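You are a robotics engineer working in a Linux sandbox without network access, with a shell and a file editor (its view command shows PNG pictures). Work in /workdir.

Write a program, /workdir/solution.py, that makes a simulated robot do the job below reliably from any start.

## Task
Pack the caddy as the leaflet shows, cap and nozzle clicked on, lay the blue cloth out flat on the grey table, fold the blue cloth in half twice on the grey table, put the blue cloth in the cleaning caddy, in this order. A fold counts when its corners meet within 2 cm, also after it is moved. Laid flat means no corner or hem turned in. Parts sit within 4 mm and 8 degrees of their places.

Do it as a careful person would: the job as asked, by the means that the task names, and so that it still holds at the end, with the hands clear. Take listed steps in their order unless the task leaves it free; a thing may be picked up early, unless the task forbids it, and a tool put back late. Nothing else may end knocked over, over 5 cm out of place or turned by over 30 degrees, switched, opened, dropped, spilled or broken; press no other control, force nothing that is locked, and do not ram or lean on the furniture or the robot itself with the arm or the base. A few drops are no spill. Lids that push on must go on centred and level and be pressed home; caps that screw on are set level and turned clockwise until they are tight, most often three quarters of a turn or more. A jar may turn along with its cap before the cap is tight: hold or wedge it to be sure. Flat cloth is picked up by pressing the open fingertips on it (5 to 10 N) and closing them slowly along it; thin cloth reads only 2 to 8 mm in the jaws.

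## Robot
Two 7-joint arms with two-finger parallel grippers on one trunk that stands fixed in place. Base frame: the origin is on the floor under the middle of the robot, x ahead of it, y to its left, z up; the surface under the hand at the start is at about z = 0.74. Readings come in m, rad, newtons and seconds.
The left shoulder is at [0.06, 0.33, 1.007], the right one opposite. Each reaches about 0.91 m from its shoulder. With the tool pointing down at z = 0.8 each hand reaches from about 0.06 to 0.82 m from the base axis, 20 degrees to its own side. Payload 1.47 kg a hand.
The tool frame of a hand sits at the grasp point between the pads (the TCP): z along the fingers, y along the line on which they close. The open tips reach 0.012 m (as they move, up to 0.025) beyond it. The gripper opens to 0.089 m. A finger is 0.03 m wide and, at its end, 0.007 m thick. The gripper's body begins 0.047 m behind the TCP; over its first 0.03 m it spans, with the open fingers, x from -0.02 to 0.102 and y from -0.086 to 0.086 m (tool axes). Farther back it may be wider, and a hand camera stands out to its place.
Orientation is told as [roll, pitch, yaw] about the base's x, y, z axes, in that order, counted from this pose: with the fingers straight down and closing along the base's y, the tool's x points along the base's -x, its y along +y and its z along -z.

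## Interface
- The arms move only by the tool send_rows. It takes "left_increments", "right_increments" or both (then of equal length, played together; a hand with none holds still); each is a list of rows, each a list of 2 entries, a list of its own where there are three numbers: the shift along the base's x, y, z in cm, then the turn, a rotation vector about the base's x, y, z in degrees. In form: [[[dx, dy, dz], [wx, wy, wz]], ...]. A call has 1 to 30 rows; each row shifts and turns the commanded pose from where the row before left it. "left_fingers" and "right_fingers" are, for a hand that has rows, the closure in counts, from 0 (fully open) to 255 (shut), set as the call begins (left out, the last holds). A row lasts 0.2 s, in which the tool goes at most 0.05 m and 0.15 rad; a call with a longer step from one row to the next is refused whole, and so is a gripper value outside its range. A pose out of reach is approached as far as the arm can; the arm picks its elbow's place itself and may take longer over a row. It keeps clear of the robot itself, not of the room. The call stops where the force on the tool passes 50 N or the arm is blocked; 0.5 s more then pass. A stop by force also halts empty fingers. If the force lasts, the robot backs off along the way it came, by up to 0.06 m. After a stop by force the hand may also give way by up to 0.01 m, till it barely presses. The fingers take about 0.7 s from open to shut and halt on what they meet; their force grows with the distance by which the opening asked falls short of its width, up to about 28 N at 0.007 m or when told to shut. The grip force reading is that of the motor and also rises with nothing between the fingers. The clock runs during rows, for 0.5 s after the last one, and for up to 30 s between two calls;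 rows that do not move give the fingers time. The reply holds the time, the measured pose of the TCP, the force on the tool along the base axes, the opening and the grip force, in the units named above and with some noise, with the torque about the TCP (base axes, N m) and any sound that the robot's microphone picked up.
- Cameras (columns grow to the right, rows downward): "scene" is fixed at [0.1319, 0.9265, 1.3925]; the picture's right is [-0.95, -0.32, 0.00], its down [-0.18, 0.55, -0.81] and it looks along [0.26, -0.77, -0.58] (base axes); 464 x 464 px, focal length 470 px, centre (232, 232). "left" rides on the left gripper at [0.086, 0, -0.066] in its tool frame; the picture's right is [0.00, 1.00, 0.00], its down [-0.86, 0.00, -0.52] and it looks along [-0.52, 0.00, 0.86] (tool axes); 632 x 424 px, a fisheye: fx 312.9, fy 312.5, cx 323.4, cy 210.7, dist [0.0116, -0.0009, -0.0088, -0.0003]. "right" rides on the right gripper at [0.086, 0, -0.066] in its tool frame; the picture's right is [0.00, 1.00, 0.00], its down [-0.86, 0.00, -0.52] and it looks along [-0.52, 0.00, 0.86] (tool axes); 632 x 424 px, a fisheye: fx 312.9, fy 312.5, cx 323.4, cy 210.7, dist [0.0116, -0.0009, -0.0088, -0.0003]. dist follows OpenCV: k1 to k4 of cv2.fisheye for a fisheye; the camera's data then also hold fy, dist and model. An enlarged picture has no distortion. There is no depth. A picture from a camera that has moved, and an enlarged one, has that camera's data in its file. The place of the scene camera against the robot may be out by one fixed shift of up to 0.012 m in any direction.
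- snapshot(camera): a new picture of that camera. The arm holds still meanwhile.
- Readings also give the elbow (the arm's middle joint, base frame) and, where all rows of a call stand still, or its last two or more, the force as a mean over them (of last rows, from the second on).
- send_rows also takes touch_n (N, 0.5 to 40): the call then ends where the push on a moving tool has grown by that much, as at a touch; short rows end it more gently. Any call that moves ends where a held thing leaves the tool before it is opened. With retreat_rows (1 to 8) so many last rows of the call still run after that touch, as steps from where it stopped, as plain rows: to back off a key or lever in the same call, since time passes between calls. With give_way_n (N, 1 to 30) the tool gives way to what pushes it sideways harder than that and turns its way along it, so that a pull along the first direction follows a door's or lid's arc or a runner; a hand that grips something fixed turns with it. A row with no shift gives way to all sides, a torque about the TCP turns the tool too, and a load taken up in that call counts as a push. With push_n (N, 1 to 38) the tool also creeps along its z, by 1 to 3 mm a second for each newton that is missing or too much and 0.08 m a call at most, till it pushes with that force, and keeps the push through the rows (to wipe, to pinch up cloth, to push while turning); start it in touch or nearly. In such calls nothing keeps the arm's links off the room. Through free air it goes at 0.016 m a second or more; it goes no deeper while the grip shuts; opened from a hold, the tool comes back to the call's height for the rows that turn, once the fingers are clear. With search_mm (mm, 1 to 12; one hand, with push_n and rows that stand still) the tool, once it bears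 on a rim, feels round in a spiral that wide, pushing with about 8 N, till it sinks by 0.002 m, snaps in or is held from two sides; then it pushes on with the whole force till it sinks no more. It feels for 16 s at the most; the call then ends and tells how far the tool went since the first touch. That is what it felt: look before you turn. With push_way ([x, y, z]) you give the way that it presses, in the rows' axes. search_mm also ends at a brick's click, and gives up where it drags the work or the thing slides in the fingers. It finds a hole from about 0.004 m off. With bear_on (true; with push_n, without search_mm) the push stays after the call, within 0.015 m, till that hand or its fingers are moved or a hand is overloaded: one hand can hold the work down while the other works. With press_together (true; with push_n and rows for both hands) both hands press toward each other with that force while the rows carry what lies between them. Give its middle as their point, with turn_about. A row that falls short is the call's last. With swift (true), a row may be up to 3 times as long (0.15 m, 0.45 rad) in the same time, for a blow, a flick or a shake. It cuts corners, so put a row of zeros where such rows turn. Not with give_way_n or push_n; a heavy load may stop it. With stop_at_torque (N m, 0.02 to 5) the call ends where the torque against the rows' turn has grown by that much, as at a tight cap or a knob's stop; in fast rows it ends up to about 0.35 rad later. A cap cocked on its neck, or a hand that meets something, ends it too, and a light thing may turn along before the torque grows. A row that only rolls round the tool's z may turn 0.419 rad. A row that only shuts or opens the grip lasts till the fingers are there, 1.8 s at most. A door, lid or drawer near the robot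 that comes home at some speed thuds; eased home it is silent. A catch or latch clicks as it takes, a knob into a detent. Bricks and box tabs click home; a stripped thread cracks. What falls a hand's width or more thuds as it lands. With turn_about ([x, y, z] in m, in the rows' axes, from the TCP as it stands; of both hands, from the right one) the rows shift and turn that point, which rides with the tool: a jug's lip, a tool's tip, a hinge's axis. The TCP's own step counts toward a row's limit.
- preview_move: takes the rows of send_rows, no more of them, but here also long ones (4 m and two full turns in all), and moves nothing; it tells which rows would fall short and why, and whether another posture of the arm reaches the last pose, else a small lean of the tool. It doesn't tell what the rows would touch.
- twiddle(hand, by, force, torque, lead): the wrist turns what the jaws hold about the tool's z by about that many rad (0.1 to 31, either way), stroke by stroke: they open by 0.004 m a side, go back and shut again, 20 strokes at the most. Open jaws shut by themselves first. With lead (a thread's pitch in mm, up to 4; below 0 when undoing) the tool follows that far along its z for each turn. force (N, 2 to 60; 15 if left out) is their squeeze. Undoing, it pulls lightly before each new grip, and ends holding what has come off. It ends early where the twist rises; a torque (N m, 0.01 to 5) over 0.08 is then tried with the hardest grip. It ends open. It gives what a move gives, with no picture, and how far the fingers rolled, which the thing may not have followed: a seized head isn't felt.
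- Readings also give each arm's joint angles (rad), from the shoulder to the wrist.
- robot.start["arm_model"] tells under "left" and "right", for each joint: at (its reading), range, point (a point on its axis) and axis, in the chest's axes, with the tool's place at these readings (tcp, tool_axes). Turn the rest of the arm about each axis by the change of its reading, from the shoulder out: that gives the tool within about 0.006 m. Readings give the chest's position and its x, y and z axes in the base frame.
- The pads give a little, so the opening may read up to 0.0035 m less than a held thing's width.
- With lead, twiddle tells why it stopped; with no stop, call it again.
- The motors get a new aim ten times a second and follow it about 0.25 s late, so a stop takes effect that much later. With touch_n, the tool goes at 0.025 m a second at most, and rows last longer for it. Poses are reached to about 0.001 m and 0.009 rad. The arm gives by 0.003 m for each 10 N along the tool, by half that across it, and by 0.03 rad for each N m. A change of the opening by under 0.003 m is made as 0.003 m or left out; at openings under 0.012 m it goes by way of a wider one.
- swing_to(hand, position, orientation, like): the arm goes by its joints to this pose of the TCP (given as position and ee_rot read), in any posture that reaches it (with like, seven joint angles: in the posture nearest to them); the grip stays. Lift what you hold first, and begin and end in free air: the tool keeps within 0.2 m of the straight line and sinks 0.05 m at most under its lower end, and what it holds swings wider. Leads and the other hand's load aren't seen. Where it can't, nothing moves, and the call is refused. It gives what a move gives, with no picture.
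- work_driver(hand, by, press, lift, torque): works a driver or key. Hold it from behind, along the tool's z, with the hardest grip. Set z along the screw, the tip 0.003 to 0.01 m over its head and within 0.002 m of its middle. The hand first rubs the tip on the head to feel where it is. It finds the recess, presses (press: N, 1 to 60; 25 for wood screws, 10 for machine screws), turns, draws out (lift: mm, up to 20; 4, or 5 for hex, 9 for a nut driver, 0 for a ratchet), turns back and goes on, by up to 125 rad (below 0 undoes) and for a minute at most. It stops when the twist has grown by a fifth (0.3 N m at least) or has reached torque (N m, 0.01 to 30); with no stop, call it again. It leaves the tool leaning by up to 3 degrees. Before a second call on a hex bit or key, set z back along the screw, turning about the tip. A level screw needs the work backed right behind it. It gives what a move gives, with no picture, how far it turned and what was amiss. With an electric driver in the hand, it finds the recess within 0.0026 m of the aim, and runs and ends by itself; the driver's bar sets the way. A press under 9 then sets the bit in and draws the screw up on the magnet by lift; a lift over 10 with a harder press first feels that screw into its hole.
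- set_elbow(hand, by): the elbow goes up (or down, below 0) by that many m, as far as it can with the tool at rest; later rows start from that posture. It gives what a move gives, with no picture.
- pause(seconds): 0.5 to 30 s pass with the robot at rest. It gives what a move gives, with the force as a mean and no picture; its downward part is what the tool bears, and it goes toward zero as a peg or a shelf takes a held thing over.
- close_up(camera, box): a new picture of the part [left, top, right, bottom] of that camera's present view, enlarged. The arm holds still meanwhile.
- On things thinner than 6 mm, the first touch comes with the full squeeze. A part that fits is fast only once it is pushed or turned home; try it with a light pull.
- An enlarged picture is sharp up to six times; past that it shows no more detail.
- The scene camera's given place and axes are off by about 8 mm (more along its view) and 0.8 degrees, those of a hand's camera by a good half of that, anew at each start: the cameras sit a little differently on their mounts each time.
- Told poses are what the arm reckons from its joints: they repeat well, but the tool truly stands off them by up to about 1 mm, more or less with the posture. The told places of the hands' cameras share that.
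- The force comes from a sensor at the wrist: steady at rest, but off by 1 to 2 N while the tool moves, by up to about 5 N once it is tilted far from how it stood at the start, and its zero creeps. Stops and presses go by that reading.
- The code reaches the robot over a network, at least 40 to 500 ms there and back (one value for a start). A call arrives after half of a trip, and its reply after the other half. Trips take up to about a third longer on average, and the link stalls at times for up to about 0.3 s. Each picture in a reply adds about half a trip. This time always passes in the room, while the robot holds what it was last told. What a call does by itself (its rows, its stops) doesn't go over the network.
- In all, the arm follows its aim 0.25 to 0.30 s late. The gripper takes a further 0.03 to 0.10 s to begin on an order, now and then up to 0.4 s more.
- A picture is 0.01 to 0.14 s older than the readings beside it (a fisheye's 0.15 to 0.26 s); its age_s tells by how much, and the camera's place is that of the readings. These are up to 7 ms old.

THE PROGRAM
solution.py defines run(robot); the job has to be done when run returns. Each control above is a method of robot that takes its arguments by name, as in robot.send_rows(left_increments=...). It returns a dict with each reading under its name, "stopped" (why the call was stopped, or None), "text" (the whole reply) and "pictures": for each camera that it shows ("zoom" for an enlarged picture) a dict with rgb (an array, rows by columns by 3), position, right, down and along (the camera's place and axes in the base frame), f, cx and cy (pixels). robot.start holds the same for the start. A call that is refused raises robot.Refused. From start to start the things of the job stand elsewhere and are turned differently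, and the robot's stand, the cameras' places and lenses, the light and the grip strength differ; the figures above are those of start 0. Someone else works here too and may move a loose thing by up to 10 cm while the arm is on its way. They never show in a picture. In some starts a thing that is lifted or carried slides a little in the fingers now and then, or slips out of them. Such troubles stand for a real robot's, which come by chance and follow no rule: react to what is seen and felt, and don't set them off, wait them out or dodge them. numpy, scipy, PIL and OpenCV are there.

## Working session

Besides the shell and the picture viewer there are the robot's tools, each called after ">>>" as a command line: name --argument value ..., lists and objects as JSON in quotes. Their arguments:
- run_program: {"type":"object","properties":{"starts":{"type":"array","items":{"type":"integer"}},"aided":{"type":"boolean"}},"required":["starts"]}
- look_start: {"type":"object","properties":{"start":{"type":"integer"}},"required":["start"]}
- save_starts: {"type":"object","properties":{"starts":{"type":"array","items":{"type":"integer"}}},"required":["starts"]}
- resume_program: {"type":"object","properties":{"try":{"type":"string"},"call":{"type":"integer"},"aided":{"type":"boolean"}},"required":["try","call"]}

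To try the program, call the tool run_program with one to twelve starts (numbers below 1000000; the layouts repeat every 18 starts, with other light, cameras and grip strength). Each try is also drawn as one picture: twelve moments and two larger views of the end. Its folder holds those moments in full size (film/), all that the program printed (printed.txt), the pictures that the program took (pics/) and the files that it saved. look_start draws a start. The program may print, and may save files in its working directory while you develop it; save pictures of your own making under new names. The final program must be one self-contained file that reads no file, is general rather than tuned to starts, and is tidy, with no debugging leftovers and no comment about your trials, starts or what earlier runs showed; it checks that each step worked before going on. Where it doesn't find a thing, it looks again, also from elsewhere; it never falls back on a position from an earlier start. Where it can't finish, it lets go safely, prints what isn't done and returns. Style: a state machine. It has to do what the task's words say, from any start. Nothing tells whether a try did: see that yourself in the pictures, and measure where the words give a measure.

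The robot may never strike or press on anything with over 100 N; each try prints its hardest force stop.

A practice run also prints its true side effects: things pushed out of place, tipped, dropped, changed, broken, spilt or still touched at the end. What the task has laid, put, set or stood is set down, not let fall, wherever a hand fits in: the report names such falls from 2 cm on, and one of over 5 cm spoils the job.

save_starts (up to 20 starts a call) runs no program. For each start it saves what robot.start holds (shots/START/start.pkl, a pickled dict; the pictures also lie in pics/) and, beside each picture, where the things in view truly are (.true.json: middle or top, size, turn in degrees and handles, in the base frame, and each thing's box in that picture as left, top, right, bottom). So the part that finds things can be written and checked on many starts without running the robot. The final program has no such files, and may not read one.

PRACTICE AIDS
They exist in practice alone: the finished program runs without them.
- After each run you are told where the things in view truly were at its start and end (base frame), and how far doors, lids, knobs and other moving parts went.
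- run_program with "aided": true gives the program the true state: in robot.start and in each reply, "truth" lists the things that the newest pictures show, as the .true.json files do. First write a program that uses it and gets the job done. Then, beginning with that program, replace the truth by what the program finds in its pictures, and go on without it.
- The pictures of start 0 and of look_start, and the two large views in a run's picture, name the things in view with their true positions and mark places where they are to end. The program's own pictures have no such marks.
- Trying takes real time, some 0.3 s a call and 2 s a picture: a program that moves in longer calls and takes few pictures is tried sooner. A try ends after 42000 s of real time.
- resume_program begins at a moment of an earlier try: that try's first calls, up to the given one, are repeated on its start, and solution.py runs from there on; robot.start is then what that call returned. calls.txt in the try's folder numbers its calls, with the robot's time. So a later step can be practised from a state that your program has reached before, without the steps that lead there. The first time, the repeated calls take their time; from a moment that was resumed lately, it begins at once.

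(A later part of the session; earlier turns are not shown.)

```bash
cd /workdir; cat src/d_room.py src/e_plan.py
```

```text
# ---------------------------------------------------------------- what stands in the way

CELL = 0.0025
GRID = np.dstack([*np.meshgrid(np.arange(440) * CELL - 0.1, np.arange(760) * CELL - 1.0), np.full((760, 440), TABLE)])


def to_cells(points):
    return (np.asarray(points)[..., :2] - GRID[0, 0, :2]) / CELL


def look_up(image, points):
    cells = np.clip(np.rint(to_cells(points)), 0, np.array(image.shape[::-1]) - 1).astype(int)
    return image[cells[..., 1], cells[..., 0]]


def paint(image, points, value):
    cv2.fillConvexPoly(image, cv2.convexHull(np.int32(16 * to_cells(points).reshape(-1, 2))), float(value), shift=4)
    return image


def widened(image, margin):
    width = 2 * round(margin / CELL) + 1
    shape = cv2.MORPH_ELLIPSE if width < 20 else cv2.MORPH_RECT
    return cv2.dilate(image, cv2.getStructuringElement(shape, (width, width)) if width > 3 else np.ones((3, 3)))


class Room:
    """What stands on the table, as far as it has been seen, and how high it reaches."""

    def __init__(self, shoulders):
        self.slabs, self.parts, self.packed = {}, {}, set()
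        self.cloth, self.cloth_top = np.zeros(GRID.shape[:2], bool), TABLE + 0.075
        x, y = GRID[..., 0], GRID[..., 1]
        basket, desk = 0.1 * ((x > 0.69) & (y < -0.2)), 0.2 * ((x > 0.6) & (y < -0.7))
        robot = 0.33 * ((x < 0.03) & (np.abs(y) < 0.4))
        self.fixed = np.float32(TABLE + np.max([basket, desk, robot], axis=0))
        for shoulder in shoulders:
            paint(self.fixed, shoulder + 0.07 * SPOKES, 0.92)

    def lay(self, laid):
        """Notes a slab's new place; the packed parts go along with the caddy."""
        old = self.slabs.get(laid.slab)
        for part in self.packed if laid.slab is CADDY else ():
            placed = self.parts[part]
            shift = laid.place(old.own(placed.centre)) - placed.centre
            self.parts[part] = placed.moved(shift * [1, 1, 0], turn((laid.yaw - old.yaw) * UP))
        self.slabs[laid.slab] = laid

    def doubt(self, placed):
        """How much it counts against a sighting that it is far from where the part was last seen, or from the board."""
        known = self.parts.get(placed.part, self.slabs.get(BOARD))
        return 0.0 if known is None else 0.6 * min(np.linalg.norm((placed.centre - known.centre)[:2]), 0.4) ** 1.5

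    def floors(self):
        """The height of the table and of the wooden things on it."""
        image = np.full(GRID.shape[:2], TABLE, np.float32)
        for slab, laid in self.slabs.items():
            paint(image, laid.place(slab.outline), slab.top)
            for hollow in slab.pockets + [[x, y, 0] + radius * SPOKES for x, y, radius in slab.holes]:
                paint(image, laid.place(hollow), HOLE_FLOOR)
        return image

    def supports(self, point, radius):
        """The heights that a part near that point may rest at."""
        around = point + radius * np.linspace(0, 1, 7)[:, None, None] * SPOKES
        heights = {round(float(height), 3) for height in np.unique(look_up(self.floors(), around))}
        return sorted(heights | (set(np.arange(TABLE + 0.01, self.cloth_top, 0.02)) if self.on_cloth(point) else set()))

    def on_cloth(self, point):
        return look_up(self.cloth, point + 0.03 * SPOKES).mean() > 0.45

    def bears(self, placed, within):
        """Whether there is something at the right height under the part's weight."""
        foot = placed.centre[2] - placed.part.rise(placed.axis)
        weight = placed.at(placed.part.length * (0.35 if placed.part is NOZZLE else 0.5))
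        return self.on_cloth(weight) or bool((np.abs(np.array(self.supports(weight, within)) - foot) < 0.003).any())

    def heights(self, but=(), leaflet_from=0.74):
        leaflet = TABLE + np.clip(1.4 * (GRID[..., 0] - leaflet_from), 0, 0.3) * (GRID[..., 1] < 0.27)
        inward = CELL * cv2.distanceTransform(np.uint8(self.cloth), cv2.DIST_L2, 5)
        cloth = np.minimum(TABLE + 0.004 * self.cloth + 1.5 * inward, self.cloth_top)
        image = np.float32(np.max([self.floors(), self.fixed, leaflet, cloth], axis=0))
        for slab, laid in self.slabs.items():
            if slab.pegs:
                paint(image, min(laid.place(slab.pegs), key=lambda peg: peg[0]) + 0.004 * SPOKES, slab.top + 0.009)
        for rings in (placed.rings() for part, placed in self.parts.items() if part not in but):
            for pair in zip(rings, rings[1:]):
                image = np.maximum(image, paint(np.zeros_like(image), np.array(pair), np.max(pair, axis=(0, 1))[2]))
        return image

    def hides(self, view, but=None):
        """Where the packed parts stand in a picture."""
        covers = [self.parts[part].cover(view) for part in self.packed if part is not but]
        width = 2 * round(0.002 / view.grain(view.on_level(view.size / 2, TABLE))) + 1
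        return cv2.dilate(np.uint8(np.any(covers + [0 * view.fingers], axis=0)), np.ones((width, width))) > 0

    def see_cloth(self, view):
        level = GRID + 0.015 * UP
        shown = view.sample(view.fingers, level) < 0.5
        blue = np.uint8(view.sample(view.coloured("blue") & view.on_table, level) > 0.5)
        self.cloth[shown] = cv2.morphologyEx(blue, cv2.MORPH_OPEN, np.ones((3, 3)))[shown] > 0


def box_points(xs, ys, zs, spacing):
    return np.array(list(product(*(np.linspace(a, b, int(abs(b - a) / spacing) + 2) for a, b in (xs, ys, zs)))))


def hand_shape(narrow, wide):
    """Points on the fingers and on the rest of the hand, in the tool frame, over a range of openings."""
    tip, inner, outer = tip_length(narrow), narrow / 2, wide / 2
    fingers = box_points((-0.015, 0.015), (inner, outer + 0.0075), (tip - 0.04, tip), 0.009)
    rest = np.r_[box_points((-0.02, 0.02), (outer, outer + 0.042), (-0.075, tip - 0.046), 0.02),
                 box_points((-0.02, 0.102), (0.0, 0.025), (-0.09, -0.047), 0.024),
                 box_points((-0.038, 0.038), (0.0, 0.05), (-0.15, -0.08), 0.026),
                 box_points((-0.042, 0.042), (0.0, 0.04), (-0.29, -0.17), 0.03)]
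    return tuple(np.r_[points, points * [1, -1, 1]] for points in (fingers, rest))


class Obstacles:
    """Heights round the table, widened by several margins, and how far a hand keeps above them."""

    def __init__(self, heights):
        self.maps = {margin: widened(heights, margin) for margin in (0.0025, 0.008, 0.02, 0.045)}

    def above(self, points, margin):
        return (points[..., 2] - look_up(self.maps[margin], points)).min(-1)

    def clearance(self, p, R, points, margin):
        """For each pose, the least height over the obstacles of points that ride with the tool."""
        return self.above(p[:, None] + points @ R.transpose(0, 2, 1), margin)

    def arm_clearance(self, arm, q):
        joints = arm.forward(np.nan_to_num(q))[2]
        links = np.concatenate([np.linspace(joints[:, a], joints[:, 5], 4, axis=1) for a in (3, 6)], axis=1)
        return self.above(links, 0.045) - 0.055


# ---------------------------------------------------------------- how to carry a part

STAND_OFF = 0.065
ENTRY = {SPRAY: 0.024, BRUSH: 0.024, BLOWER: 0.024, CAP: 0.024, NOZZLE: 0.01}
BASES = {CAP: (SPRAY, 0.083), NOZZLE: (BLOWER, 0.085)}


class Grip:
    """A way to hold a part: the angle of its top from the back of the hand towards the camera (degrees), the height
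    on the part that lies between the pads, how far behind the tips and towards the camera that is (mm), and a cost."""

    def __init__(self, slant, height, depth, shift=0.0, cost=0.0):
        self.slant, self.cost = np.radians(slant), cost
        self.height, self.depth, self.shift = height / 1000, depth / 1000, shift / 1000

    def width(self, part):
        return 2 * part.radius_at(max(self.height - 0.005, 0.003))

    def poses(self, placed):
        """Tool poses all round the part that hold it so, with the jaws closing nearly level."""
        axis = placed.axis
        first = unit(np.cross(axis, UP if abs(axis[2]) < 0.95 else heading(0)))
        turns = np.arange(24)[:, None] * np.pi / 12
        y = np.cos(turns) * first + np.sin(turns) * np.cross(axis, first)
        x = np.sin(self.slant) * axis + np.cos(self.slant) * np.cross(axis, y)
        R = np.dstack([x, y, np.cross(x, y)])
        R = R[(np.abs(y[:, 2]) < 0.3) & (R[:, 2, 2] < 0.2) & (x[:, 2] > -0.42)]
        return placed.at(self.height) - R @ [self.shift, 0, tip_length(self.width(placed.part)) - self.depth], R


GRIPS = {
    SPRAY: [Grip(0, 66, 11), Grip(40, 60, 15), Grip(70, 52, 11), Grip(90, 50, 15), Grip(-90, 50, 15)],
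    BLOWER: [Grip(0, 50, 12), Grip(40, 50, 15), Grip(65, 50, 16), Grip(82.6, 50, 18), Grip(-82.6, 50, 18)],
    BRUSH: [Grip(38, 54, 12), Grip(50, 58, 14), Grip(65, 58, 14), Grip(72, 60, 4.5, cost=0.5), Grip(88, 60, 8.5),
            Grip(-88, 60, 8.5)],
    CAP: [Grip(0, 19, 11), Grip(35, 20, 7, cost=0.2), Grip(75, 19, 8.5), Grip(90, 17, 12), Grip(-90, 15, 12),
          Grip(160, 12, 9, -5), Grip(-110, 14, 7, -3), Grip(180, 13, 13), Grip(90, 28, 12, cost=0.4),
          Grip(90, 2, 12, cost=0.4), Grip(-90, 28, 12, cost=0.4), Grip(-90, 2, 12, cost=0.4)],
    NOZZLE: [Grip(100, 16.5, 6), Grip(95, 16.5, 4.9, cost=0.15), Grip(90, 16.5, 3.7, cost=0.4), Grip(-100, 12, 6.5),
             Grip(100, 0, 8.5, cost=0.3), Grip(-100, 0, 8.5, cost=0.3), Grip(0, 12, 8)]}


@dataclass
class Hold:
    """A hand at a part: its pose, its joints, how wide it can open there, and what speaks against it."""
    p: np.ndarray
    R: np.ndarray
    q: np.ndarray
    opening: float
    cost: float


@dataclass
class Transfer:
    """One trip of a part: to its seat, or to a free spot where the other hand or another grip takes over."""
    hand: str
    grip: Grip
    pick: Hold
    place: Hold
    target: Placed
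    final: bool
    cost: float


def seat_of(part, room):
    """Where the part belongs."""
    if part in BASES:
        base, height = room.parts[BASES[part][0]], BASES[part][1]
        return Placed(part, base.at(height + part.length / 2), base.axis)
    hole = room.slabs[CADDY].place([*HOLES[part][:2], 0])
    return Placed(part, at_height(hole, HOLE_FLOOR + part.length / 2), UP)


def stand_off(p, R, rise=0.0):
    return p - STAND_OFF * R[..., 2] + rise * UP


class Planner:
    """Finds the cheapest chain of one or two trips that brings a part to its seat."""

    def __init__(self, body, room, part, failed=()):
        self.body, self.part, self.failed = body, part, failed
        self.heights = room.heights((part,), max(0.74, room.parts[part].centre[0] + 0.07))
        self.obstacles = Obstacles(self.heights)
        self.at_seat = Obstacles(room.heights(but=(part, BASES[part][0]))) if part in BASES else self.obstacles
        self.seat = seat_of(part, room)
        self.seats = {(hand, grip): self.holds(hand, grip, [self.seat], self.at_seat, ENTRY[part])[0]
                      for hand, grip in product(HANDS, GRIPS[part])}

    def holds(self, hand, grip, places, obstacles, rise=0.0):
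        """For each place of the part, the ways in which that hand can hold it there."""
        poses = [grip.poses(placed) for placed in places]
        owner = np.repeat(np.arange(len(places)), [len(p) for p, _ in poses])
        p, R = (np.concatenate(column) for column in zip(*poses))
        arm, width, found = self.body.arms[hand], grip.width(self.part), [[] for _ in places]
        (fingers, rest), (wide, wide_rest) = (hand_shape(width, width + extra) for extra in (0.009, 0.02))
        keep = np.linalg.norm(p - 0.25 * R[..., 2] - arm.shoulder, axis=1) < 0.73
        p, R, owner = p[keep], R[keep], owner[keep]
        short = np.maximum(-obstacles.clearance(p, R, fingers, 0.0025), 0) / np.maximum(-R[:, 2, 2], 0.01)
        p = p - (short + 0.001 * (short > 0))[:, None] * R[..., 2]
        keep = (short < 0.55 * grip.depth - 0.001) & (obstacles.clearance(p, R, rest, 0.008) > 0.004)
        p, R, owner, short = p[keep], R[keep], owner[keep], short[keep]
        q, back = arm.postures(p, R), stand_off(p, R, rise)
        slack = np.minimum(arm.slack(q), arm.slack(arm.postures(back, R)))
        height = np.minimum(obstacles.arm_clearance(arm, q), obstacles.clearance(p, R, wide_rest, 0.02) + 0.01)
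        roomy = (obstacles.clearance(p, R, wide, 0.008) > -0.0005) & (obstacles.clearance(p, R, wide_rest, 0.008) > 0)
        cost = (3 * np.clip(0.3 - slack, 0, 1) + 15 * np.clip(0.04 - height, 0, 0.04) + 0.5 * ~roomy
                + 0.2 * np.arccos(np.clip(-R[:, 2, 2], -1, 1)) + 1.5 * np.abs(R[:, 2, 1])
                + 2.5 * np.clip(0.45 - q[:, 5], 0, 0.4) + 2 * short / grip.depth)
        for other_hand, place, turned in self.failed:
            alike = (np.linalg.norm(p - place, axis=1) < 0.03) & ((R * turned).sum((1, 2)) > 2.8)
            cost += 1.5 * alike * (other_hand == hand)
        for i in np.flatnonzero((slack > 0.03) & (obstacles.arm_clearance(arm, q) > 0)):
            found[owner[i]].append(Hold(p[i], R[i], q[i], width + (0.02 if roomy[i] else 0.009), cost[i]))
        return found

    def trip(self, hand, grip, picks, places, target, extra=0.0):
        now = self.body.joints(hand)
        trips = [Transfer(hand, grip, pick, place, target, target is self.seat, extra + grip.cost + pick.cost
                          + place.cost + 0.04 * (np.abs(pick.q - now).sum() + np.abs(pick.q - place.q).sum()))
                 for pick, place in product(picks, places)]
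        return min(trips, key=lambda trip: trip.cost, default=None)

    def free_spots(self):
        """A few well spread places on the bare table between the arms, with a cost for being hemmed in."""
        x, y = GRID[..., 0], GRID[..., 1]
        room = CELL * cv2.distanceTransform(np.uint8((self.heights < TABLE + 0.002) & (x > NEAR_EDGE)), cv2.DIST_L2, 5)
        merit = np.minimum(room, 0.1) - 0.15 * np.abs(y) - 0.2 * np.clip(x - 0.5, 0, 1)
        merit[(room < self.part.length / 2 + 0.015) | (x < NEAR_EDGE + 0.065) | (np.abs(y) > 0.3)] = -1
        spots = []
        while merit.max() > -1 and len(spots) < 10:
            cell = np.unravel_index(merit.argmax(), merit.shape)
            spots.append((GRID[cell], 6 * max(0.0, 0.09 - room[cell])))
            merit[np.linalg.norm(GRID - GRID[cell], axis=-1) < 0.06] = -1
        return spots

    def stopovers(self):
        """Ways to leave the part on the table, each with the cost of getting it from there to its seat."""
        tilts = [tilt for tilt in self.part.tilts if tilt < 3 and (tilt > 0 or self.part.radius > 0.013)]
        axes = [np.cos(tilt) * UP + np.sin(tilt) * heading(azimuth)
                for tilt in tilts for azimuth in (np.arange(12) * np.pi / 6 if tilt else (0.0,))]
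        pairs = list(product(self.free_spots(), axes))
        places = [Placed(self.part, spot + self.part.rise(axis) * UP, axis) for (spot, _), axis in pairs]
        costs = np.full(len(places), np.inf)
        for (hand, grip), seats in self.seats.items():
            for i, picks in enumerate(self.holds(hand, grip, places, self.obstacles) if seats and places else ()):
                best = [min(holds, key=lambda hold: hold.cost) for holds in (picks, seats) if holds]
                if picks:
                    onward = grip.cost + best[0].cost + best[1].cost + 0.04 * np.abs(best[0].q - best[1].q).sum()
                    costs[i] = min(costs[i], 0.6 + onward + pairs[i][0][1])
        return [(placed, cost) for placed, cost in zip(places, costs) if cost < np.inf]

    def plan(self, placed, patience):
        """The next trip for the part; the less patience is left, the more a stopover counts against it."""
        picks = {key: self.holds(*key, [placed], self.obstacles)[0] for key in self.seats}
        trips = [self.trip(*key, picks[key], self.seats[key], self.seat) for key in self.seats]
        if min((trip.cost for trip in trips if trip), default=np.inf) > 1.0:
            stopovers = self.stopovers()
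            for key in (key for key in self.seats if picks[key] and stopovers):
                holds = self.holds(*key, [target for target, _ in stopovers], self.obstacles)
                trips += [self.trip(*key, picks[key], places, target, cost + 2.0 * (1 - patience))
                          for places, (target, cost) in zip(holds, stopovers)]
        return min((trip for trip in trips if trip), key=lambda trip: trip.cost, default=None)

    def onward(self, trip):
        """A new end for a trip whose part is in the hand already."""
        ends = [(self.seat, 0.0, self.seats[trip.hand, trip.grip])]
        stopovers = self.stopovers()
        if stopovers:
            holds = self.holds(trip.hand, trip.grip, [target for target, _ in stopovers], self.obstacles)
            ends += [(*stopover, places) for stopover, places in zip(stopovers, holds)]
        here = replace(trip.pick, q=self.body.joints(trip.hand))
        trips = [self.trip(trip.hand, trip.grip, [here], places, target, cost) for target, cost, places in ends]
        return min((trip for trip in trips if trip), key=lambda trip: trip.cost, default=None)
```

```bash
cd /workdir; cat src/g_pack.py src/dev.py src/dev2.py exp/p1.py
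```

```text
# ---------------------------------------------------------------- moving about

class GiveUp(Exception):
    """The job can't be finished; the message says why."""


def overhead(x, y, z=1.16):
    """The pose that has the hand's camera look straight down on that point."""
    R = tool_axes(0.0, np.radians(31))
    return np.array([x, y, z]) - R @ [0.086, 0, -0.066], R


SIDE = {"left": 1, "right": -1}
PARKED = {hand: (np.array([0.25, 0.64 * side, 1.02]), tool_axes(0.6 * side)) for hand, side in SIDE.items()}
LOOKOUTS = [(0.42, 0.33), (0.58, 0.2), (0.34, 0.0), (0.42, -0.4), (0.58, -0.15), (0.34, 0.47), (0.52, 0.5), (0.5, -0.58)]


class Worker:
    """What every stage of the job needs: safe travel, looking round, and a count of attempts."""

    def __init__(self, robot):
        self.body = Body(robot)
        self.cameras = Cameras(self.body)
        self.room = Room([arm.shoulder for arm in self.body.arms.values()])
        self.attempts = Counter()

    def attempt(self, what, limit):
        self.attempts[what] += 1
        if self.attempts[what] > limit:
            raise GiveUp(f"could not {what}")
        return self.attempts[what]

    def route(self, hand, p, R, obstacles, load=None, headroom=0.02):
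        """Poses from here to there, raised wherever the hand or its load would pass too close over something."""
        way = [self.body.pose(hand)] + self.body.way_round(hand, p, R, 12)
        places, turns = (np.array(column) for column in zip(*way))
        points = np.concatenate(hand_shape(0.03, max(self.body.gap(hand), 0.03) if load is not None else FULL_GAP))
        points = points if load is None else np.r_[points, load]
        lifts = np.maximum(headroom - obstacles.clearance(places, turns, points, 0.02), 0)
        lifts = np.max([np.roll(np.pad(lifts, 1), by) for by in (-1, 0, 1)], axis=0)[1:-1]
        return list(zip(places + lifts[:, None] * UP, turns)) + [(p, R)]

    def travel(self, goals, load=None, but=(), gaps=None):
        """Takes hands to poses clear of everything known, and tells whether they got there."""
        goals = {hand: goal for hand, goal in goals.items() if not self.body.is_at(hand, *goal)}
        if goals:
            obstacles = Obstacles(self.room.heights(but))
            paths = {hand: self.body.rows_along(hand, self.route(hand, *goal, obstacles, load)) + [goal] * 2
                     for hand, goal in goals.items()}
            if self.body.follow(paths, gaps)["stopped"]:
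                return False
        for hand, goal in goals.items():
            if not self.body.is_at(hand, *goal, 0.005):
                self.body.move(hand, *goal)
        return all(self.body.is_at(hand, *goal, 0.005) for hand, goal in goals.items())

    def park(self, hand):
        if not self.body.is_at(hand, *PARKED[hand], 0.03):
            self.travel({hand: PARKED[hand]}, gaps={hand: FULL_GAP})

    def look_down_on(self, x, y):
        hand = "left" if y >= 0 else "right"
        if SIDE[hand] * self.body.at(other(hand))[1] > -0.3 or abs(y) < 0.1:
            self.park(other(hand))
        self.travel({hand: overhead(x, y)}, gaps={hand: FULL_GAP})
        return self.cameras.look(hand)

    def see_slab(self, slab, view):
        """Finds the caddy or the board anew in a wide view; what is packed in the caddy moves with it."""
        rough = spot_slab(slab, view, self.room)
        laid = fit_slab(rough, view, self.room.hides(view))
        if rough.score > 0.45 and laid.score > 0.55:
            self.room.lay(laid)
        return rough.score > 0.45 and laid.score > 0.55

    def see_parts(self, view):
        """Notes where the loose parts are; where two seem to be in one place, the better match has it."""
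        sightings = [matches[0] for part in PARTS if part not in self.room.packed
                     for matches in spot(part, view, self.room)[:3]]
        seen = {}
        for placed in sorted(sightings, key=lambda placed: self.room.doubt(placed) - placed.score):
            apart = all(np.linalg.norm((placed.centre - known.centre)[:2]) > 0.022 for known in seen.values())
            if placed.part not in seen and apart and placed.score - self.room.doubt(placed) > 0.3:
                seen[placed.part] = placed
        self.room.parts.update(seen)
        return sightings


# ---------------------------------------------------------------- packing the caddy

class Packer(Worker):
    """The states that take the five parts to their places, in the leaflet's order."""

    def __init__(self, robot):
        super().__init__(robot)
        self.part = self.trip = self.held = None
        self.failed, self.false_leads = [], []

    def look_round(self):
        """Learns how the cameras sit and finds the caddy, the board, the parts and the cloth."""
        self.travel({hand: overhead(0.57, 0.22 * side) for hand, side in SIDE.items()}, gaps=dict.fromkeys(HANDS, FULL_GAP))
        far = {hand: self.cameras.calibrate(hand)[0] for hand in HANDS}
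        self.travel({"left": overhead(*LOOKOUTS[0]), "right": overhead(*LOOKOUTS[3])})
        near = {hand: self.cameras.look(hand) for hand in HANDS}
        for slab, hand in ((CADDY, "right"), (BOARD, "left")):
            any(self.see_slab(slab, view) for view in (near[hand], far[hand], far[other(hand)]))
        for view in (*near.values(), *far.values()):
            self.room.see_cloth(view)
        self.see_parts(far["left"])
        self.see_parts(near["left"])
        return self.next_part if CADDY in self.room.slabs else self.find_caddy

    def find_caddy(self):
        x, y = LOOKOUTS[(2 + self.attempt("find the caddy", 6)) % len(LOOKOUTS)]
        return self.next_part if self.see_slab(CADDY, self.look_down_on(x, y)) else self.find_caddy

    def next_part(self):
        part = next((part for part in PARTS if part not in self.room.packed), None)
        if part is not self.part:
            self.part, self.failed, self.false_leads = part, [], []
        if part is None:
            return self.after_packing
        return self.reach_for_part if part is SPRAY and part in self.room.parts else self.find_part

    def find_part(self):
        """Looks from above, first near where the part was last seen and then from elsewhere."""
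        last = self.room.parts.get(self.part)
        near = np.array(LOOKOUTS[0]) if last is None else last.centre[:2]
        self.attempt(f"find the {self.part.name}", 8)
        for x, y in sorted(LOOKOUTS, key=lambda lookout: np.linalg.norm(lookout - near)):
            view = self.look_down_on(x, y)
            self.see_slab(BOARD if y > 0 else CADDY, view)
            self.room.see_cloth(view)
            leads = [placed for placed in self.see_parts(view) if placed.part is self.part and
                     all(np.linalg.norm((placed.centre - lead)[:2]) > 0.02 for lead in self.false_leads)]
            if leads:
                self.room.parts[self.part] = max(
                    leads, key=lambda placed: placed.score - min(np.linalg.norm(placed.centre[:2] - near), 0.3))
                return self.reach_for_part
        self.false_leads = []
        return self.find_part

    def see_part(self, hand, expected):
        """The exact place of the part, looked for where it should be and then in the whole view."""
        for points in (expected.rings(), None):
            view = self.cameras.look(hand, points, 0.025)
            places = [pin_down(matches, view, self.room) for matches in spot(self.part, view, self.room, expected.centre)[:3]]
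            best = max(places, key=lambda placed: placed.score, default=None)
            if best is not None and best.score > 0.42:
                if BOARD in self.room.slabs and points is not None:
                    laid = fit_slab(self.room.slabs[BOARD], view, best.cover(view))
                    self.room.slabs[BOARD] = laid if laid.score > 0.5 else self.room.slabs[BOARD]
                return best if points is not None else replace(best, score=0.0)
        return None

    def plan(self):
        patience = 1 - min(self.attempts[f"move the {self.part.name} on"], 3) / 3
        return Planner(self.body, self.room, self.part, self.failed).plan(self.room.parts[self.part], patience)

    def reach_for_part(self):
        """Brings a hand before the part and has a close look; goes on when the plan still holds after it."""
        self.attempt(f"reach the {self.part.name}", 16)
        expected, trip = self.room.parts[self.part], self.plan()
        if trip is None:
            hand = "left" if expected.centre[1] > 0 else "right"
            goal = self.viewpoint(hand, expected.centre)
        else:
            hand, goal = trip.hand, (stand_off(trip.pick.p, trip.pick.R), trip.pick.R)
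        self.park(other(hand))
        if not self.travel({hand: goal}, gaps={hand: FULL_GAP}) and trip is not None:
            self.failed.append((hand, trip.pick.p, trip.pick.R))
            return self.reach_for_part
        seen = self.see_part(hand, expected)
        if seen is None:
            self.false_leads.append(expected.centre)
            return self.find_part
        self.room.parts[self.part] = seen
        if self.is_seated(seen) and self.part not in BASES:
            self.room.packed.add(self.part)
            return self.next_part
        self.trip = self.plan()
        if self.trip is None:
            return self.make_room
        pick = self.trip.pick
        ready = seen.score and self.trip.hand == hand and self.body.is_at(hand, stand_off(pick.p, pick.R), pick.R, 0.035)
        return self.grasp_part if ready else self.reach_for_part

    def viewpoint(self, hand, point):
        """An easy pose from which the hand's camera has that point in the middle of its picture."""
        arm = self.body.arms[hand]
        R = np.array([tool_axes(azimuth, lean) for azimuth in np.arange(12) * np.pi / 6 for lean in (0.15, 0.5)])
        p = point - 0.12 * R[..., 2]
        q = arm.postures(p, R)
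        best = np.argmax(np.minimum(arm.slack(q), 0.4) - 0.02 * np.nansum(np.abs(q - self.body.joints(hand)), axis=1))
        return p[best], R[best]

    def make_room(self):
        """Pushes the board a little away from a part that lies too close to it for a finger."""
        placed, board = self.room.parts[self.part], self.room.slabs.get(BOARD)
        self.attempt(f"get at the {self.part.name}", 3)
        if board is None or (np.abs(board.own(placed.centre)[:2]) > BOARD.outline[2, :2] + 0.05).any():
            return self.find_part
        x, y, _ = board.own(placed.centre)
        obstacles, arm = Obstacles(self.room.heights()), self.body.arms["left"]
        ways = list(product((-1, 1), (0.025, 0.05), (0, np.pi)))
        along = np.array([y + way * (placed.part.length / 2 + apart) for way, apart, _ in ways])
        p = np.array([at_height(board.place([np.sign(x) * 0.056, own, 0]), TABLE + 0.032) for own in along])
        R = np.array([tool_axes(board.yaw + np.pi / 2 + flip) for _, _, flip in ways])
        clear = obstacles.clearance(p, R, np.concatenate(hand_shape(0, 0)), 0.0025) > 0
        merit = np.minimum(arm.slack(arm.postures(p, R)), 0.3) - np.abs(along - y) + clear - 5 * np.abs(along) ** 2
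        p, R, push = p[merit.argmax()], R[merit.argmax()], -np.sign(x) * heading(board.yaw)
        self.park("right")
        self.travel({"left": (p + 0.035 * UP, R)}, gaps={"left": 0})
        if not self.body.move("left", p, R, step=0.005, touch_n=4)["stopped"]:
            self.body.move("left", p + 0.026 * push, R, step=0.005, touch_n=15)
        self.body.follow(self.body.through({"left": [(p, R), (p + 0.06 * UP, R)]}))
        return self.find_part

    def is_seated(self, placed):
        seat = seat_of(placed.part, self.room)
        return np.linalg.norm(placed.centre - seat.centre) < 0.005 and angle(placed.axis, seat.axis) < 0.12

    def holds_part(self):
        return abs(self.body.gap(self.trip.hand) - self.trip.grip.width(self.part) + 0.002) < 0.005

    def grasp_part(self):
        hand, pick, placed = self.trip.hand, self.trip.pick, self.room.parts[self.part]
        self.attempt(f"pick up the {self.part.name}", 9)
        before = pick.p - 0.03 * pick.R[:, 2]
        self.body.follow(self.body.through({hand: [(stand_off(pick.p, pick.R), pick.R), (before, None)]}, 0.015),
                         {hand: pick.opening})
        self.body.move(hand, pick.p, pick.R, step=0.005, touch_n=4)
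        if self.body.is_at(hand, pick.p, pick.R, 0.0025):
            self.body.still([hand], 1, {hand: 0})
            if self.holds_part():
                p, R = self.body.pose(hand)
                self.held = Placed(self.part, (placed.centre - p) @ R * [1, 0, 1], unit(placed.axis @ R * [1, 0, 1]))
                return self.carry_part
        self.failed.append((hand, pick.p, pick.R))
        self.let_go(hand, pick.opening)
        return self.reach_for_part

    def let_go(self, hand, opening):
        p, R = self.body.pose(hand)
        self.body.still([hand], 1, {hand: opening})
        self.body.follow(self.body.through({hand: [(p - 0.03 * R[:, 2], R), (stand_off(p, R, 0.01), R)]}, 0.015))

    def in_hand(self):
        p, R = self.body.pose(self.trip.hand)
        return Placed(self.part, p + R @ self.held.centre, R @ self.held.axis)

    def pose_for(self, target, R):
        """The tool pose, turned as little as may be from R, that has the held part at the target."""
        axis = R @ self.held.axis
        R = turn(unit(np.cross(axis, target.axis)) * angle(axis, target.axis)) @ R
        return target.centre - R @ self.held.centre, R

    def carry_part(self):
        trip, hand = self.trip, self.trip.hand
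        self.attempt(f"carry the {self.part.name}", 14)
        p, R = self.pose_for(trip.target, trip.place.R)
        goal = stand_off(p, R, ENTRY[self.part] + 0.02) if trip.final else p + 0.03 * UP
        arrived = self.travel({hand: (goal, R)}, self.held.rings(8).reshape(-1, 3), but=(self.part,))
        if not self.holds_part():
            return self.part_dropped
        if not arrived:
            self.failed.append((hand, trip.place.p, trip.place.R))
            return self.replan_carry
        return self.aim_part if trip.final else self.set_part_down

    def replan_carry(self):
        self.trip = Planner(self.body, self.room, self.part, self.failed).onward(self.trip)
        if self.trip is None:
            raise GiveUp(f"found nowhere to put the {self.part.name}")
        return self.carry_part

    def part_dropped(self):
        self.room.parts[self.part], self.false_leads = self.in_hand(), []
        return self.find_part

    def feel_down(self, hand, p, R):
        """Lowers the hand towards a pose till it meets something, and tells how far above the pose that was."""
        self.body.move(hand, p, R, step=0.003, touch_n=3)
        return self.body.at(hand)[2] - p[2]

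    def set_part_down(self):
        hand, target = self.trip.hand, self.trip.target
        self.attempts[f"move the {self.part.name} on"] += 1
        p, R = self.pose_for(target, self.trip.place.R)
        self.body.move(hand, p + 0.012 * UP, R, step=0.01)
        self.feel_down(hand, p - 0.002 * UP, R)
        self.room.parts[self.part] = self.in_hand()
        self.let_go(hand, self.trip.place.opening)
        return self.reach_for_part

    def see_held(self, view):
        """Finds how the part sits in the fingers by now: it can only have slid and turned along the pads."""
        (p, R), expected = view.tool, self.in_hand()
        seen = fit_outline(expected, view, R.T / [[0.003], [0.0004], [0.003]],
                           np.array([R[:, 1] / 0.005, np.cross(expected.axis, R[:, 1]) / 0.05]), 0.005)
        return seen

    def see_seat(self, view):
        """Finds the caddy, or the bottle that takes the part, where it was expected."""
        hidden = self.room.hides(view) | self.in_hand().cover(view)
        laid = fit_slab(self.room.slabs[CADDY], view, hidden)
        if laid.score > 0.55:
            self.room.lay(laid)
        if self.part not in BASES:
            return laid.score > 0.55
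        base = fit_outline(self.room.parts[BASES[self.part][0]], view, UP[None] / 0.0005, np.eye(3)[:2] / 0.01)
        if base.score > 0.5:
            self.room.parts[base.part] = base
        return base.score > 0.5

    def aim_part(self):
        """Looks at the part in the hand and at its seat, which may have been moved meanwhile."""
        hand, seat = self.trip.hand, seat_of(self.part, self.room)
        view = self.cameras.look(hand, np.concatenate([seat.rings(), self.in_hand().rings()]), 0.035)
        self.see_held(view)
        if self.see_seat(view):
            return self.seat_part
        self.attempt(f"see where the {self.part.name} goes", 4)
        self.body.move(hand, self.body.at(hand) + 0.08 * UP)
        self.see_slab(CADDY, self.cameras.look(hand))
        return self.replan_carry

    def seat_part(self):
        hand, seat = self.trip.hand, seat_of(self.part, self.room)
        p, R = self.pose_for(seat, self.trip.place.R)
        above = p + (ENTRY[self.part] + 0.004) * UP
        self.body.follow(self.body.through({hand: [(above + 0.008 * UP, R), (above, None), (above, None)]}, 0.02))
        if not self.holds_part():
            return self.part_dropped
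        if self.feel_down(hand, p - 0.002 * UP, R) > 0.6 * ENTRY[self.part] + 0.002:
            self.body.still([hand], 3, push_n=8, search_mm=5, push_way=[0, 0, -1])
        if self.part in BASES:
            self.body.still([hand], 5, push_n=36, push_way=[0, 0, -1])
            self.body.still([hand], 2, push_n=2, push_way=[0, 0, -1])
        self.room.parts[self.part] = self.in_hand()
        self.let_go(hand, self.trip.place.opening)
        return self.check_seat

    def check_seat(self):
        hand, seat = self.trip.hand, seat_of(self.part, self.room)
        self.body.still([hand], 4, {hand: FULL_GAP})
        view = self.cameras.look(hand, seat.rings(), 0.04)
        laid = fit_slab(self.room.slabs[CADDY], view, self.room.hides(view) | seat.cover(view))
        if laid.score > 0.55:
            self.room.lay(laid)
        seen = fit_outline(seat_of(self.part, self.room), view, np.eye(3) / 0.003, np.eye(3)[:2] / 0.03)
        if seen.score > 0.4 and self.is_seated(seen):
            self.room.parts[self.part] = seen
            self.room.packed.add(self.part)
            return self.next_part
        return self.reach_for_part

# ---- dev helpers
import time, pickle, traceback
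np.set_printoptions(precision=4,suppress=True,linewidth=220)
_LOG=open('log.txt','w'); _T0=time.time(); _N=[0]; _CALLS=[]; _LAST=[None]
def say(*a):
    print(*a,file=_LOG); _LOG.flush()
_call=Body.call
def _logged(self,name,**k):
    r=_call(self,name,**k); _N[0]+=1; _LAST[0]=r
    _CALLS.append((_N[0],name,k,{a:b for a,b in r.items() if a not in('pictures',)},None))
    if r.get('stopped'): say('   #%d %s STOP %s'%(_N[0],name,r['stopped'][:110]))
    extra=[l for l in r['text'].split('\n') if not l.startswith(('left_','right_','chest','time_s','left joints','right joints','taken')) and 'of its own' not in l and 'stops so far' not in l and l[:40]!=(r.get('stopped') or '')[:40] and l.strip()]
    if extra: say('   #%d %s TEXT %s'%(_N[0],name,' | '.join(extra)[:300]))
    return r
Body.call=_logged
def show(b,tag,hands=HANDS):
    r=b.reading
    say('#%d t=%.1f real=%.0f %s'%(_N[0],r['time_s'],time.time()-_T0,tag),*['| %s %s F%s gap %.4f gf %.0f'%(h[0],r[h+'_position'],r[h+'_force'],r[h+'_finger_gap'],r[h+'_grip_force']) for h in hands])
def truth(name,r=None):
    for t in (r or _LAST[0]).get('truth',[]):
        if t['name']==name and 'centre' in t: return t
def zoom(b,cam,point,half):
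    v=View(b.robot.start['pictures'][cam]); u=v.pixels(point)
    if cam!='scene':
        p0,R0=np.array(b.robot.start[cam+'_position']),Rotation.from_euler('xyz',b.robot.start[cam+'_ee_rot']).as_matrix()@TOOL_DOWN
        p,R=b.pose(cam); u=v.pixels(p0+R0@R.T@(np.asarray(point)-p))
    H,W=v.rgb.shape[:2]; u=np.clip(u,half,[W-half,H-half])
    return b.call('close_up',camera=cam,box=[int(u[0]-half),int(u[1]-half),int(u[0]+half),int(u[1]+half)])
def dump(): pickle.dump(_CALLS,open('calls.pkl','wb'))
import os
START=int(os.getcwd().split('start')[-1].split('_')[0])
def layout(robot):
    c=truth('blue cloth',robot.start)['centre']
    C=[[0.446,-0.007],[0.441,0.025],[0.444,-0.023],[0.359,-0.024],[0.41,0.029],[0.45,0.09],[0.413,-0.066],[0.484,-0.026],[0.444,-0.012],[0.418,0.067],[0.441,0.042],[0.369,-0.01],[0.493,-0.031],[0.392,-0.056],[0.391,0.142],[0.462,0.008],[0.454,-0.088],[0.444,-0.077]]
    return int(np.argmin(np.linalg.norm(np.array(C)-c[:2],axis=1)))
def run(robot):
    try: experiment(robot)
    except Exception: say(traceback.format_exc()); print(traceback.format_exc()[-300:])
    dump()

# ---- dev wrappers
TN={SPRAY:'screen spray',BLOWER:'air blower',CAP:'spray cap',NOZZLE:'blower nozzle',BRUSH:'keyboard brush'}
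def mm(v): return np.round(1000*np.asarray(v),1)
def err(p):
    t=truth(TN[p.part]) if p is not None else None
    if p is None: return 'None'
    return '%s s%.2f %s t%.1f'%(p.part.name,p.score,p.centre,np.degrees(p.tilt))+(' ERR%s T%d'%(mm(p.centre-t['centre']),t['tilt']) if t else '')
_VIEWS=[]
def wrap(cls,name,after):
    f=getattr(cls,name)
    def g(self,*a,**k):
        r=f(self,*a,**k); after(self,r,*a,**k); return r
    g.__name__=name; setattr(cls,name,g)
def hold(h): return 'az%d ln%d c%.2f o%d'%(np.degrees(azimuth_of(np.cross(UP,h.R[:,1])))%360,np.degrees(np.arctan2(h.R[2,0],-h.R[2,2])),h.cost,1000*h.opening)
def trip(t): return 'NO PLAN' if t is None else '%s g%d/%d %.2f: %s > %s'%(t.hand,np.degrees(t.grip.slant),1000*t.grip.height,t.cost,hold(t.pick),hold(t.place))+(' FINAL' if t.final else ' @%.2f,%.2f'%tuple(t.target.centre[:2]))
wrap(Packer,'plan',lambda s,r:say('      plan',trip(r)))
wrap(Packer,'see_part',lambda s,r,*a:say('      see',err(r)))
wrap(Packer,'see_held',lambda s,r,v:say('      held nominal',err(s.in_hand()),'| fit',err(r),'d_tool',mm((r.centre-s.in_hand().centre)@v.tool[1]),'dang %.1f'%np.degrees(angle(r.axis,s.in_hand().axis))))
def _seat(s,r,v):
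    t=truth('cleaning caddy'); l=s.room.slabs[CADDY]; line='      seat %s caddy s%.2f'%(r,l.score)
    if t and s.part in HOLES: line+=' hole ERR%s'%mm(l.place([*HOLES[s.part][:2],0])-Laid(CADDY,at_height(t['centre'],.769),np.radians(t['yaw'])).place([*HOLES[s.part][:2],0]))
    if s.part in BASES: line+=' base '+err(s.room.parts[BASES[s.part][0]])
    say(line)
wrap(Packer,'see_seat',_seat)
wrap(Packer,'feel_down',lambda s,r,h,*a:say('      down %.1f'%(1000*r),'F',s.body.force(h)))
wrap(Packer,'is_seated',lambda s,r,p:say('      seated',r,err(p),'off',mm(p.centre-seat_of(p.part,s.room).centre)) if np.linalg.norm(p.centre-seat_of(p.part,s.room).centre)<.05 else None)
wrap(Worker,'see_slab',lambda s,r,slab,v:say('      slab',slab.colour,r,*([s.room.slabs[slab].centre,round(np.degrees(s.room.slabs[slab].yaw)),'%.2f'%s.room.slabs[slab].score] if r else [])))
wrap(Worker,'see_parts',lambda s,r,v:say('      parts',' | '.join(err(p) for k,p in s.room.parts.items() if k not in s.room.packed)))
wrap(Cameras,'calibrate',lambda s,r,h:say('      calib',h,mm(s.mounts[h][:3]),np.degrees(s.mounts[h][3:]).round(2),'met %.2f'%r[1],s.greys[h]))
def _travel(s,r,goals,*a,**k):
    for h,(p,R) in goals.items():
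        if not r: say('      NOT ARRIVED',h,mm(s.body.at(h)-p),'q',s.body.joints(h),'want',s.body.arms[h].posture(p,R))
wrap(Worker,'travel',_travel)
def _look(s,v,h,*a,**k): _VIEWS.append((_N[0],h,v.tool,v.gap,s.mounts[h],s.greys[h],_LAST[0].get('truth')))
wrap(Cameras,'look',_look)
def drive(job,state):
    try:
        while state:
            h=job.trip.hand if getattr(job,'trip',None) else 'left'; b=job.body
            say('#%d t=%.1f real=%.0f %s %s | %s %s gap %.1f'%(_N[0],b.reading['time_s'],time.time()-_T0,state.__name__.upper(),getattr(job.part,'name',''),h[0],b.at(h),1000*b.gap(h)))
            state=state()
    except GiveUp as e: say('GIVEUP',e); print('GIVEUP',e)
    finally: pickle.dump(_VIEWS,open('views.pkl','wb'))
def experiment(robot):
    class J(Packer):
        def after_packing(self):
            for h in HANDS: self.park(h)
    j=J(robot); drive(j,j.look_round); print('packed',[p.name for p in PARTS if p in j.room.packed],'t=%.0f'%j.body.reading['time_s'])
```

```bash
cd /workdir; cat t/ld.py t/vw.py
```

```text
import sys,glob,json,pickle,os,time
for _f in sorted(glob.glob('/workdir/src/[a-f]_*.py')):
    if 'old' not in _f: exec(compile(open(_f).read(),_f,'exec'))
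np.set_printoptions(precision=4,suppress=True,linewidth=200)
def shots(run):
    calls=[]; last=None
    for c in pickle.load(open(f'/workdir/runs/{run}/calls.pkl','rb')):
        if 'left_position' in c[3]: last=c[3]
        if c[1] in('snapshot','close_up'): calls.append((c[0],c[1],c[2],{**(last or {}),**c[3]}))
    files=[f for f in sorted(glob.glob(f'/workdir/runs/{run}/pics/*.png'),key=lambda f:int(os.path.basename(f).split('_')[0])) if not os.path.basename(f).startswith('000_')]
    out=[]
    for c,f in zip(calls,files):
        d=json.load(open(f[:-4]+'.json')); d['rgb']=cv2.imread(f)[:,:,::-1].copy(); h=c[2]['camera']; r=c[3]
        pose=None if h=='scene' else (np.array(r[h+'_position']),Rotation.from_euler('xyz',r[h+'_ee_rot']).as_matrix()@TOOL_DOWN)
        out.append(dict(pic=d,hand=h,pose=pose,file=f,reading=r,n=c[0],args=c[2]))
    return out
def sample(img,px):
    px=np.asarray(px,np.float32); sh=px.shape[:-1]; p=px.reshape(-1,sh[-1],2)
    return cv2.remap(img,p[...,0],p[...,1],cv2.INTER_LINEAR,borderMode=cv2.BORDER_REPLICATE).reshape(sh+img.shape[2:])
CAM=np.array([.0864,0,-.066])
def corrected(s,m):
    v=View(s['pic']); R=s['pose'][1]; v.origin=v.origin+R@m[:3]; v.axes=v.axes@turn(R@m[3:6]).T
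    if len(m)>6: v.focal=v.focal*(1+m[6])
    return v

def calibrated(run,cache={}):
    S=shots(run); out={}
    for h in HANDS:
        own=[s for s in S if s['hand']==h]; grey=table_grey(View(own[0]['pic']))
        m0=rough_mount(View(own[0]['pic'],own[0]['pose'],grey=grey)); m,met=fine_mount([s['pic'] for s in own[3:5]],own[3]['pose'],m0,grey); out[h]=(m0,m,met,grey)
        for s in own: s['view']=View(s['pic'],s['pose'],m,grey)
    return S,out
NAMES=['screen spray','air blower','spray cap','blower nozzle','keyboard brush']
def partviews(S):
    out={n:[] for n in NAMES}; k=-1
    for s in S[10:]:
        if s['hand']=='right': k+=1
        else: out[NAMES[k]].append(s)
    return out
def load20(st):
    f=f'/workdir/t/c{st}.pkl'; S=shots(f'020_start{st}')
    if not os.path.exists(f): pickle.dump(calibrated(f'020_start{st}')[1],open(f,'wb'))
    o=pickle.load(open(f,'rb'))
    for s in S: s['view']=View(s['pic'],s['pose'],o[s['hand']][1],o[s['hand']][3])
    return S,pickle.load(open(f'/workdir/runs/020_start{st}/T.pkl','rb'))
PN=dict(zip(NAMES,(SPRAY,BLOWER,CAP,NOZZLE,BRUSH)))
def overlay(v,p,size=500,margin=25):
    im=np.uint8(np.clip(v.rgb*140,0,255))[:,:,::-1].copy(); P,N=p.outline(v); off,fall=edge_offsets(v,p.part.edge_image(v,p.cover(v)),P,N,.0015)
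    px=v.pixels(P); a=v.pixels(p.rings()).reshape(-1,2); lo,hi=a.min(0)-margin,a.max(0)+margin; w=(hi-lo).max(); lo=(lo+hi)/2-w/2; k=size/w
    im=cv2.warpAffine(im,np.float32([[k,0,-lo[0]*k],[0,k,-lo[1]*k]]),(size,size))
    for q,o,f in zip(px,off,fall): cv2.circle(im,tuple(np.int32((q-lo)*k+.5)),1,(255,255,255) if abs(o)<.0003 and f>.05 else (255,0,255) if f>.05 else (255,128,0),-1)
    return im
def tile(ims,cols,f='/workdir/v/a.png'):
    ims=ims+[0*ims[0]]*(-len(ims)%cols); cv2.imwrite(f,np.vstack([np.hstack(ims[i:i+cols]) for i in range(0,len(ims),cols)]))
def views(run):
    """call number -> (View, truth dict)"""
    V=pickle.load(open(f'/workdir/runs/{run}/views.pkl','rb')); S={s['n']:s for s in shots(run)}; out={}
    for n,h,tool,gap,m,g,T in V:
        v=View(S[n]['pic'],tool,m,g,gap); v.file=S[n]['file']; v.hand=h; out[n]=(v,{t['name']:t for t in (T or []) if 'centre' in t})
    return out
def plain(v,size=400):
    im=np.uint8(np.clip(v.rgb*140,0,255))[:,:,::-1].copy(); k=size/max(im.shape[:2]); im=cv2.resize(im,None,fx=k,fy=k,interpolation=cv2.INTER_AREA)
    return cv2.copyMakeBorder(im,0,size-im.shape[0],0,size-im.shape[1],cv2.BORDER_CONSTANT)
def label(im,t): cv2.putText(im,str(t),(3,14),0,.5,(0,0,0),3); cv2.putText(im,str(t),(3,14),0,.5,(255,255,255),1); return im
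exec(open('/workdir/t/ld.py').read())
ims=[]
for a in sys.argv[3:]:
    run,ns=a.split(':'); V=views(run)
    for n in ns.split(','):
        n=min(V,key=lambda k:abs(k-int(n))); ims.append(label(plain(V[n][0],int(sys.argv[2])),f'{run} #{n}'))
tile(ims,int(sys.argv[1]))
```

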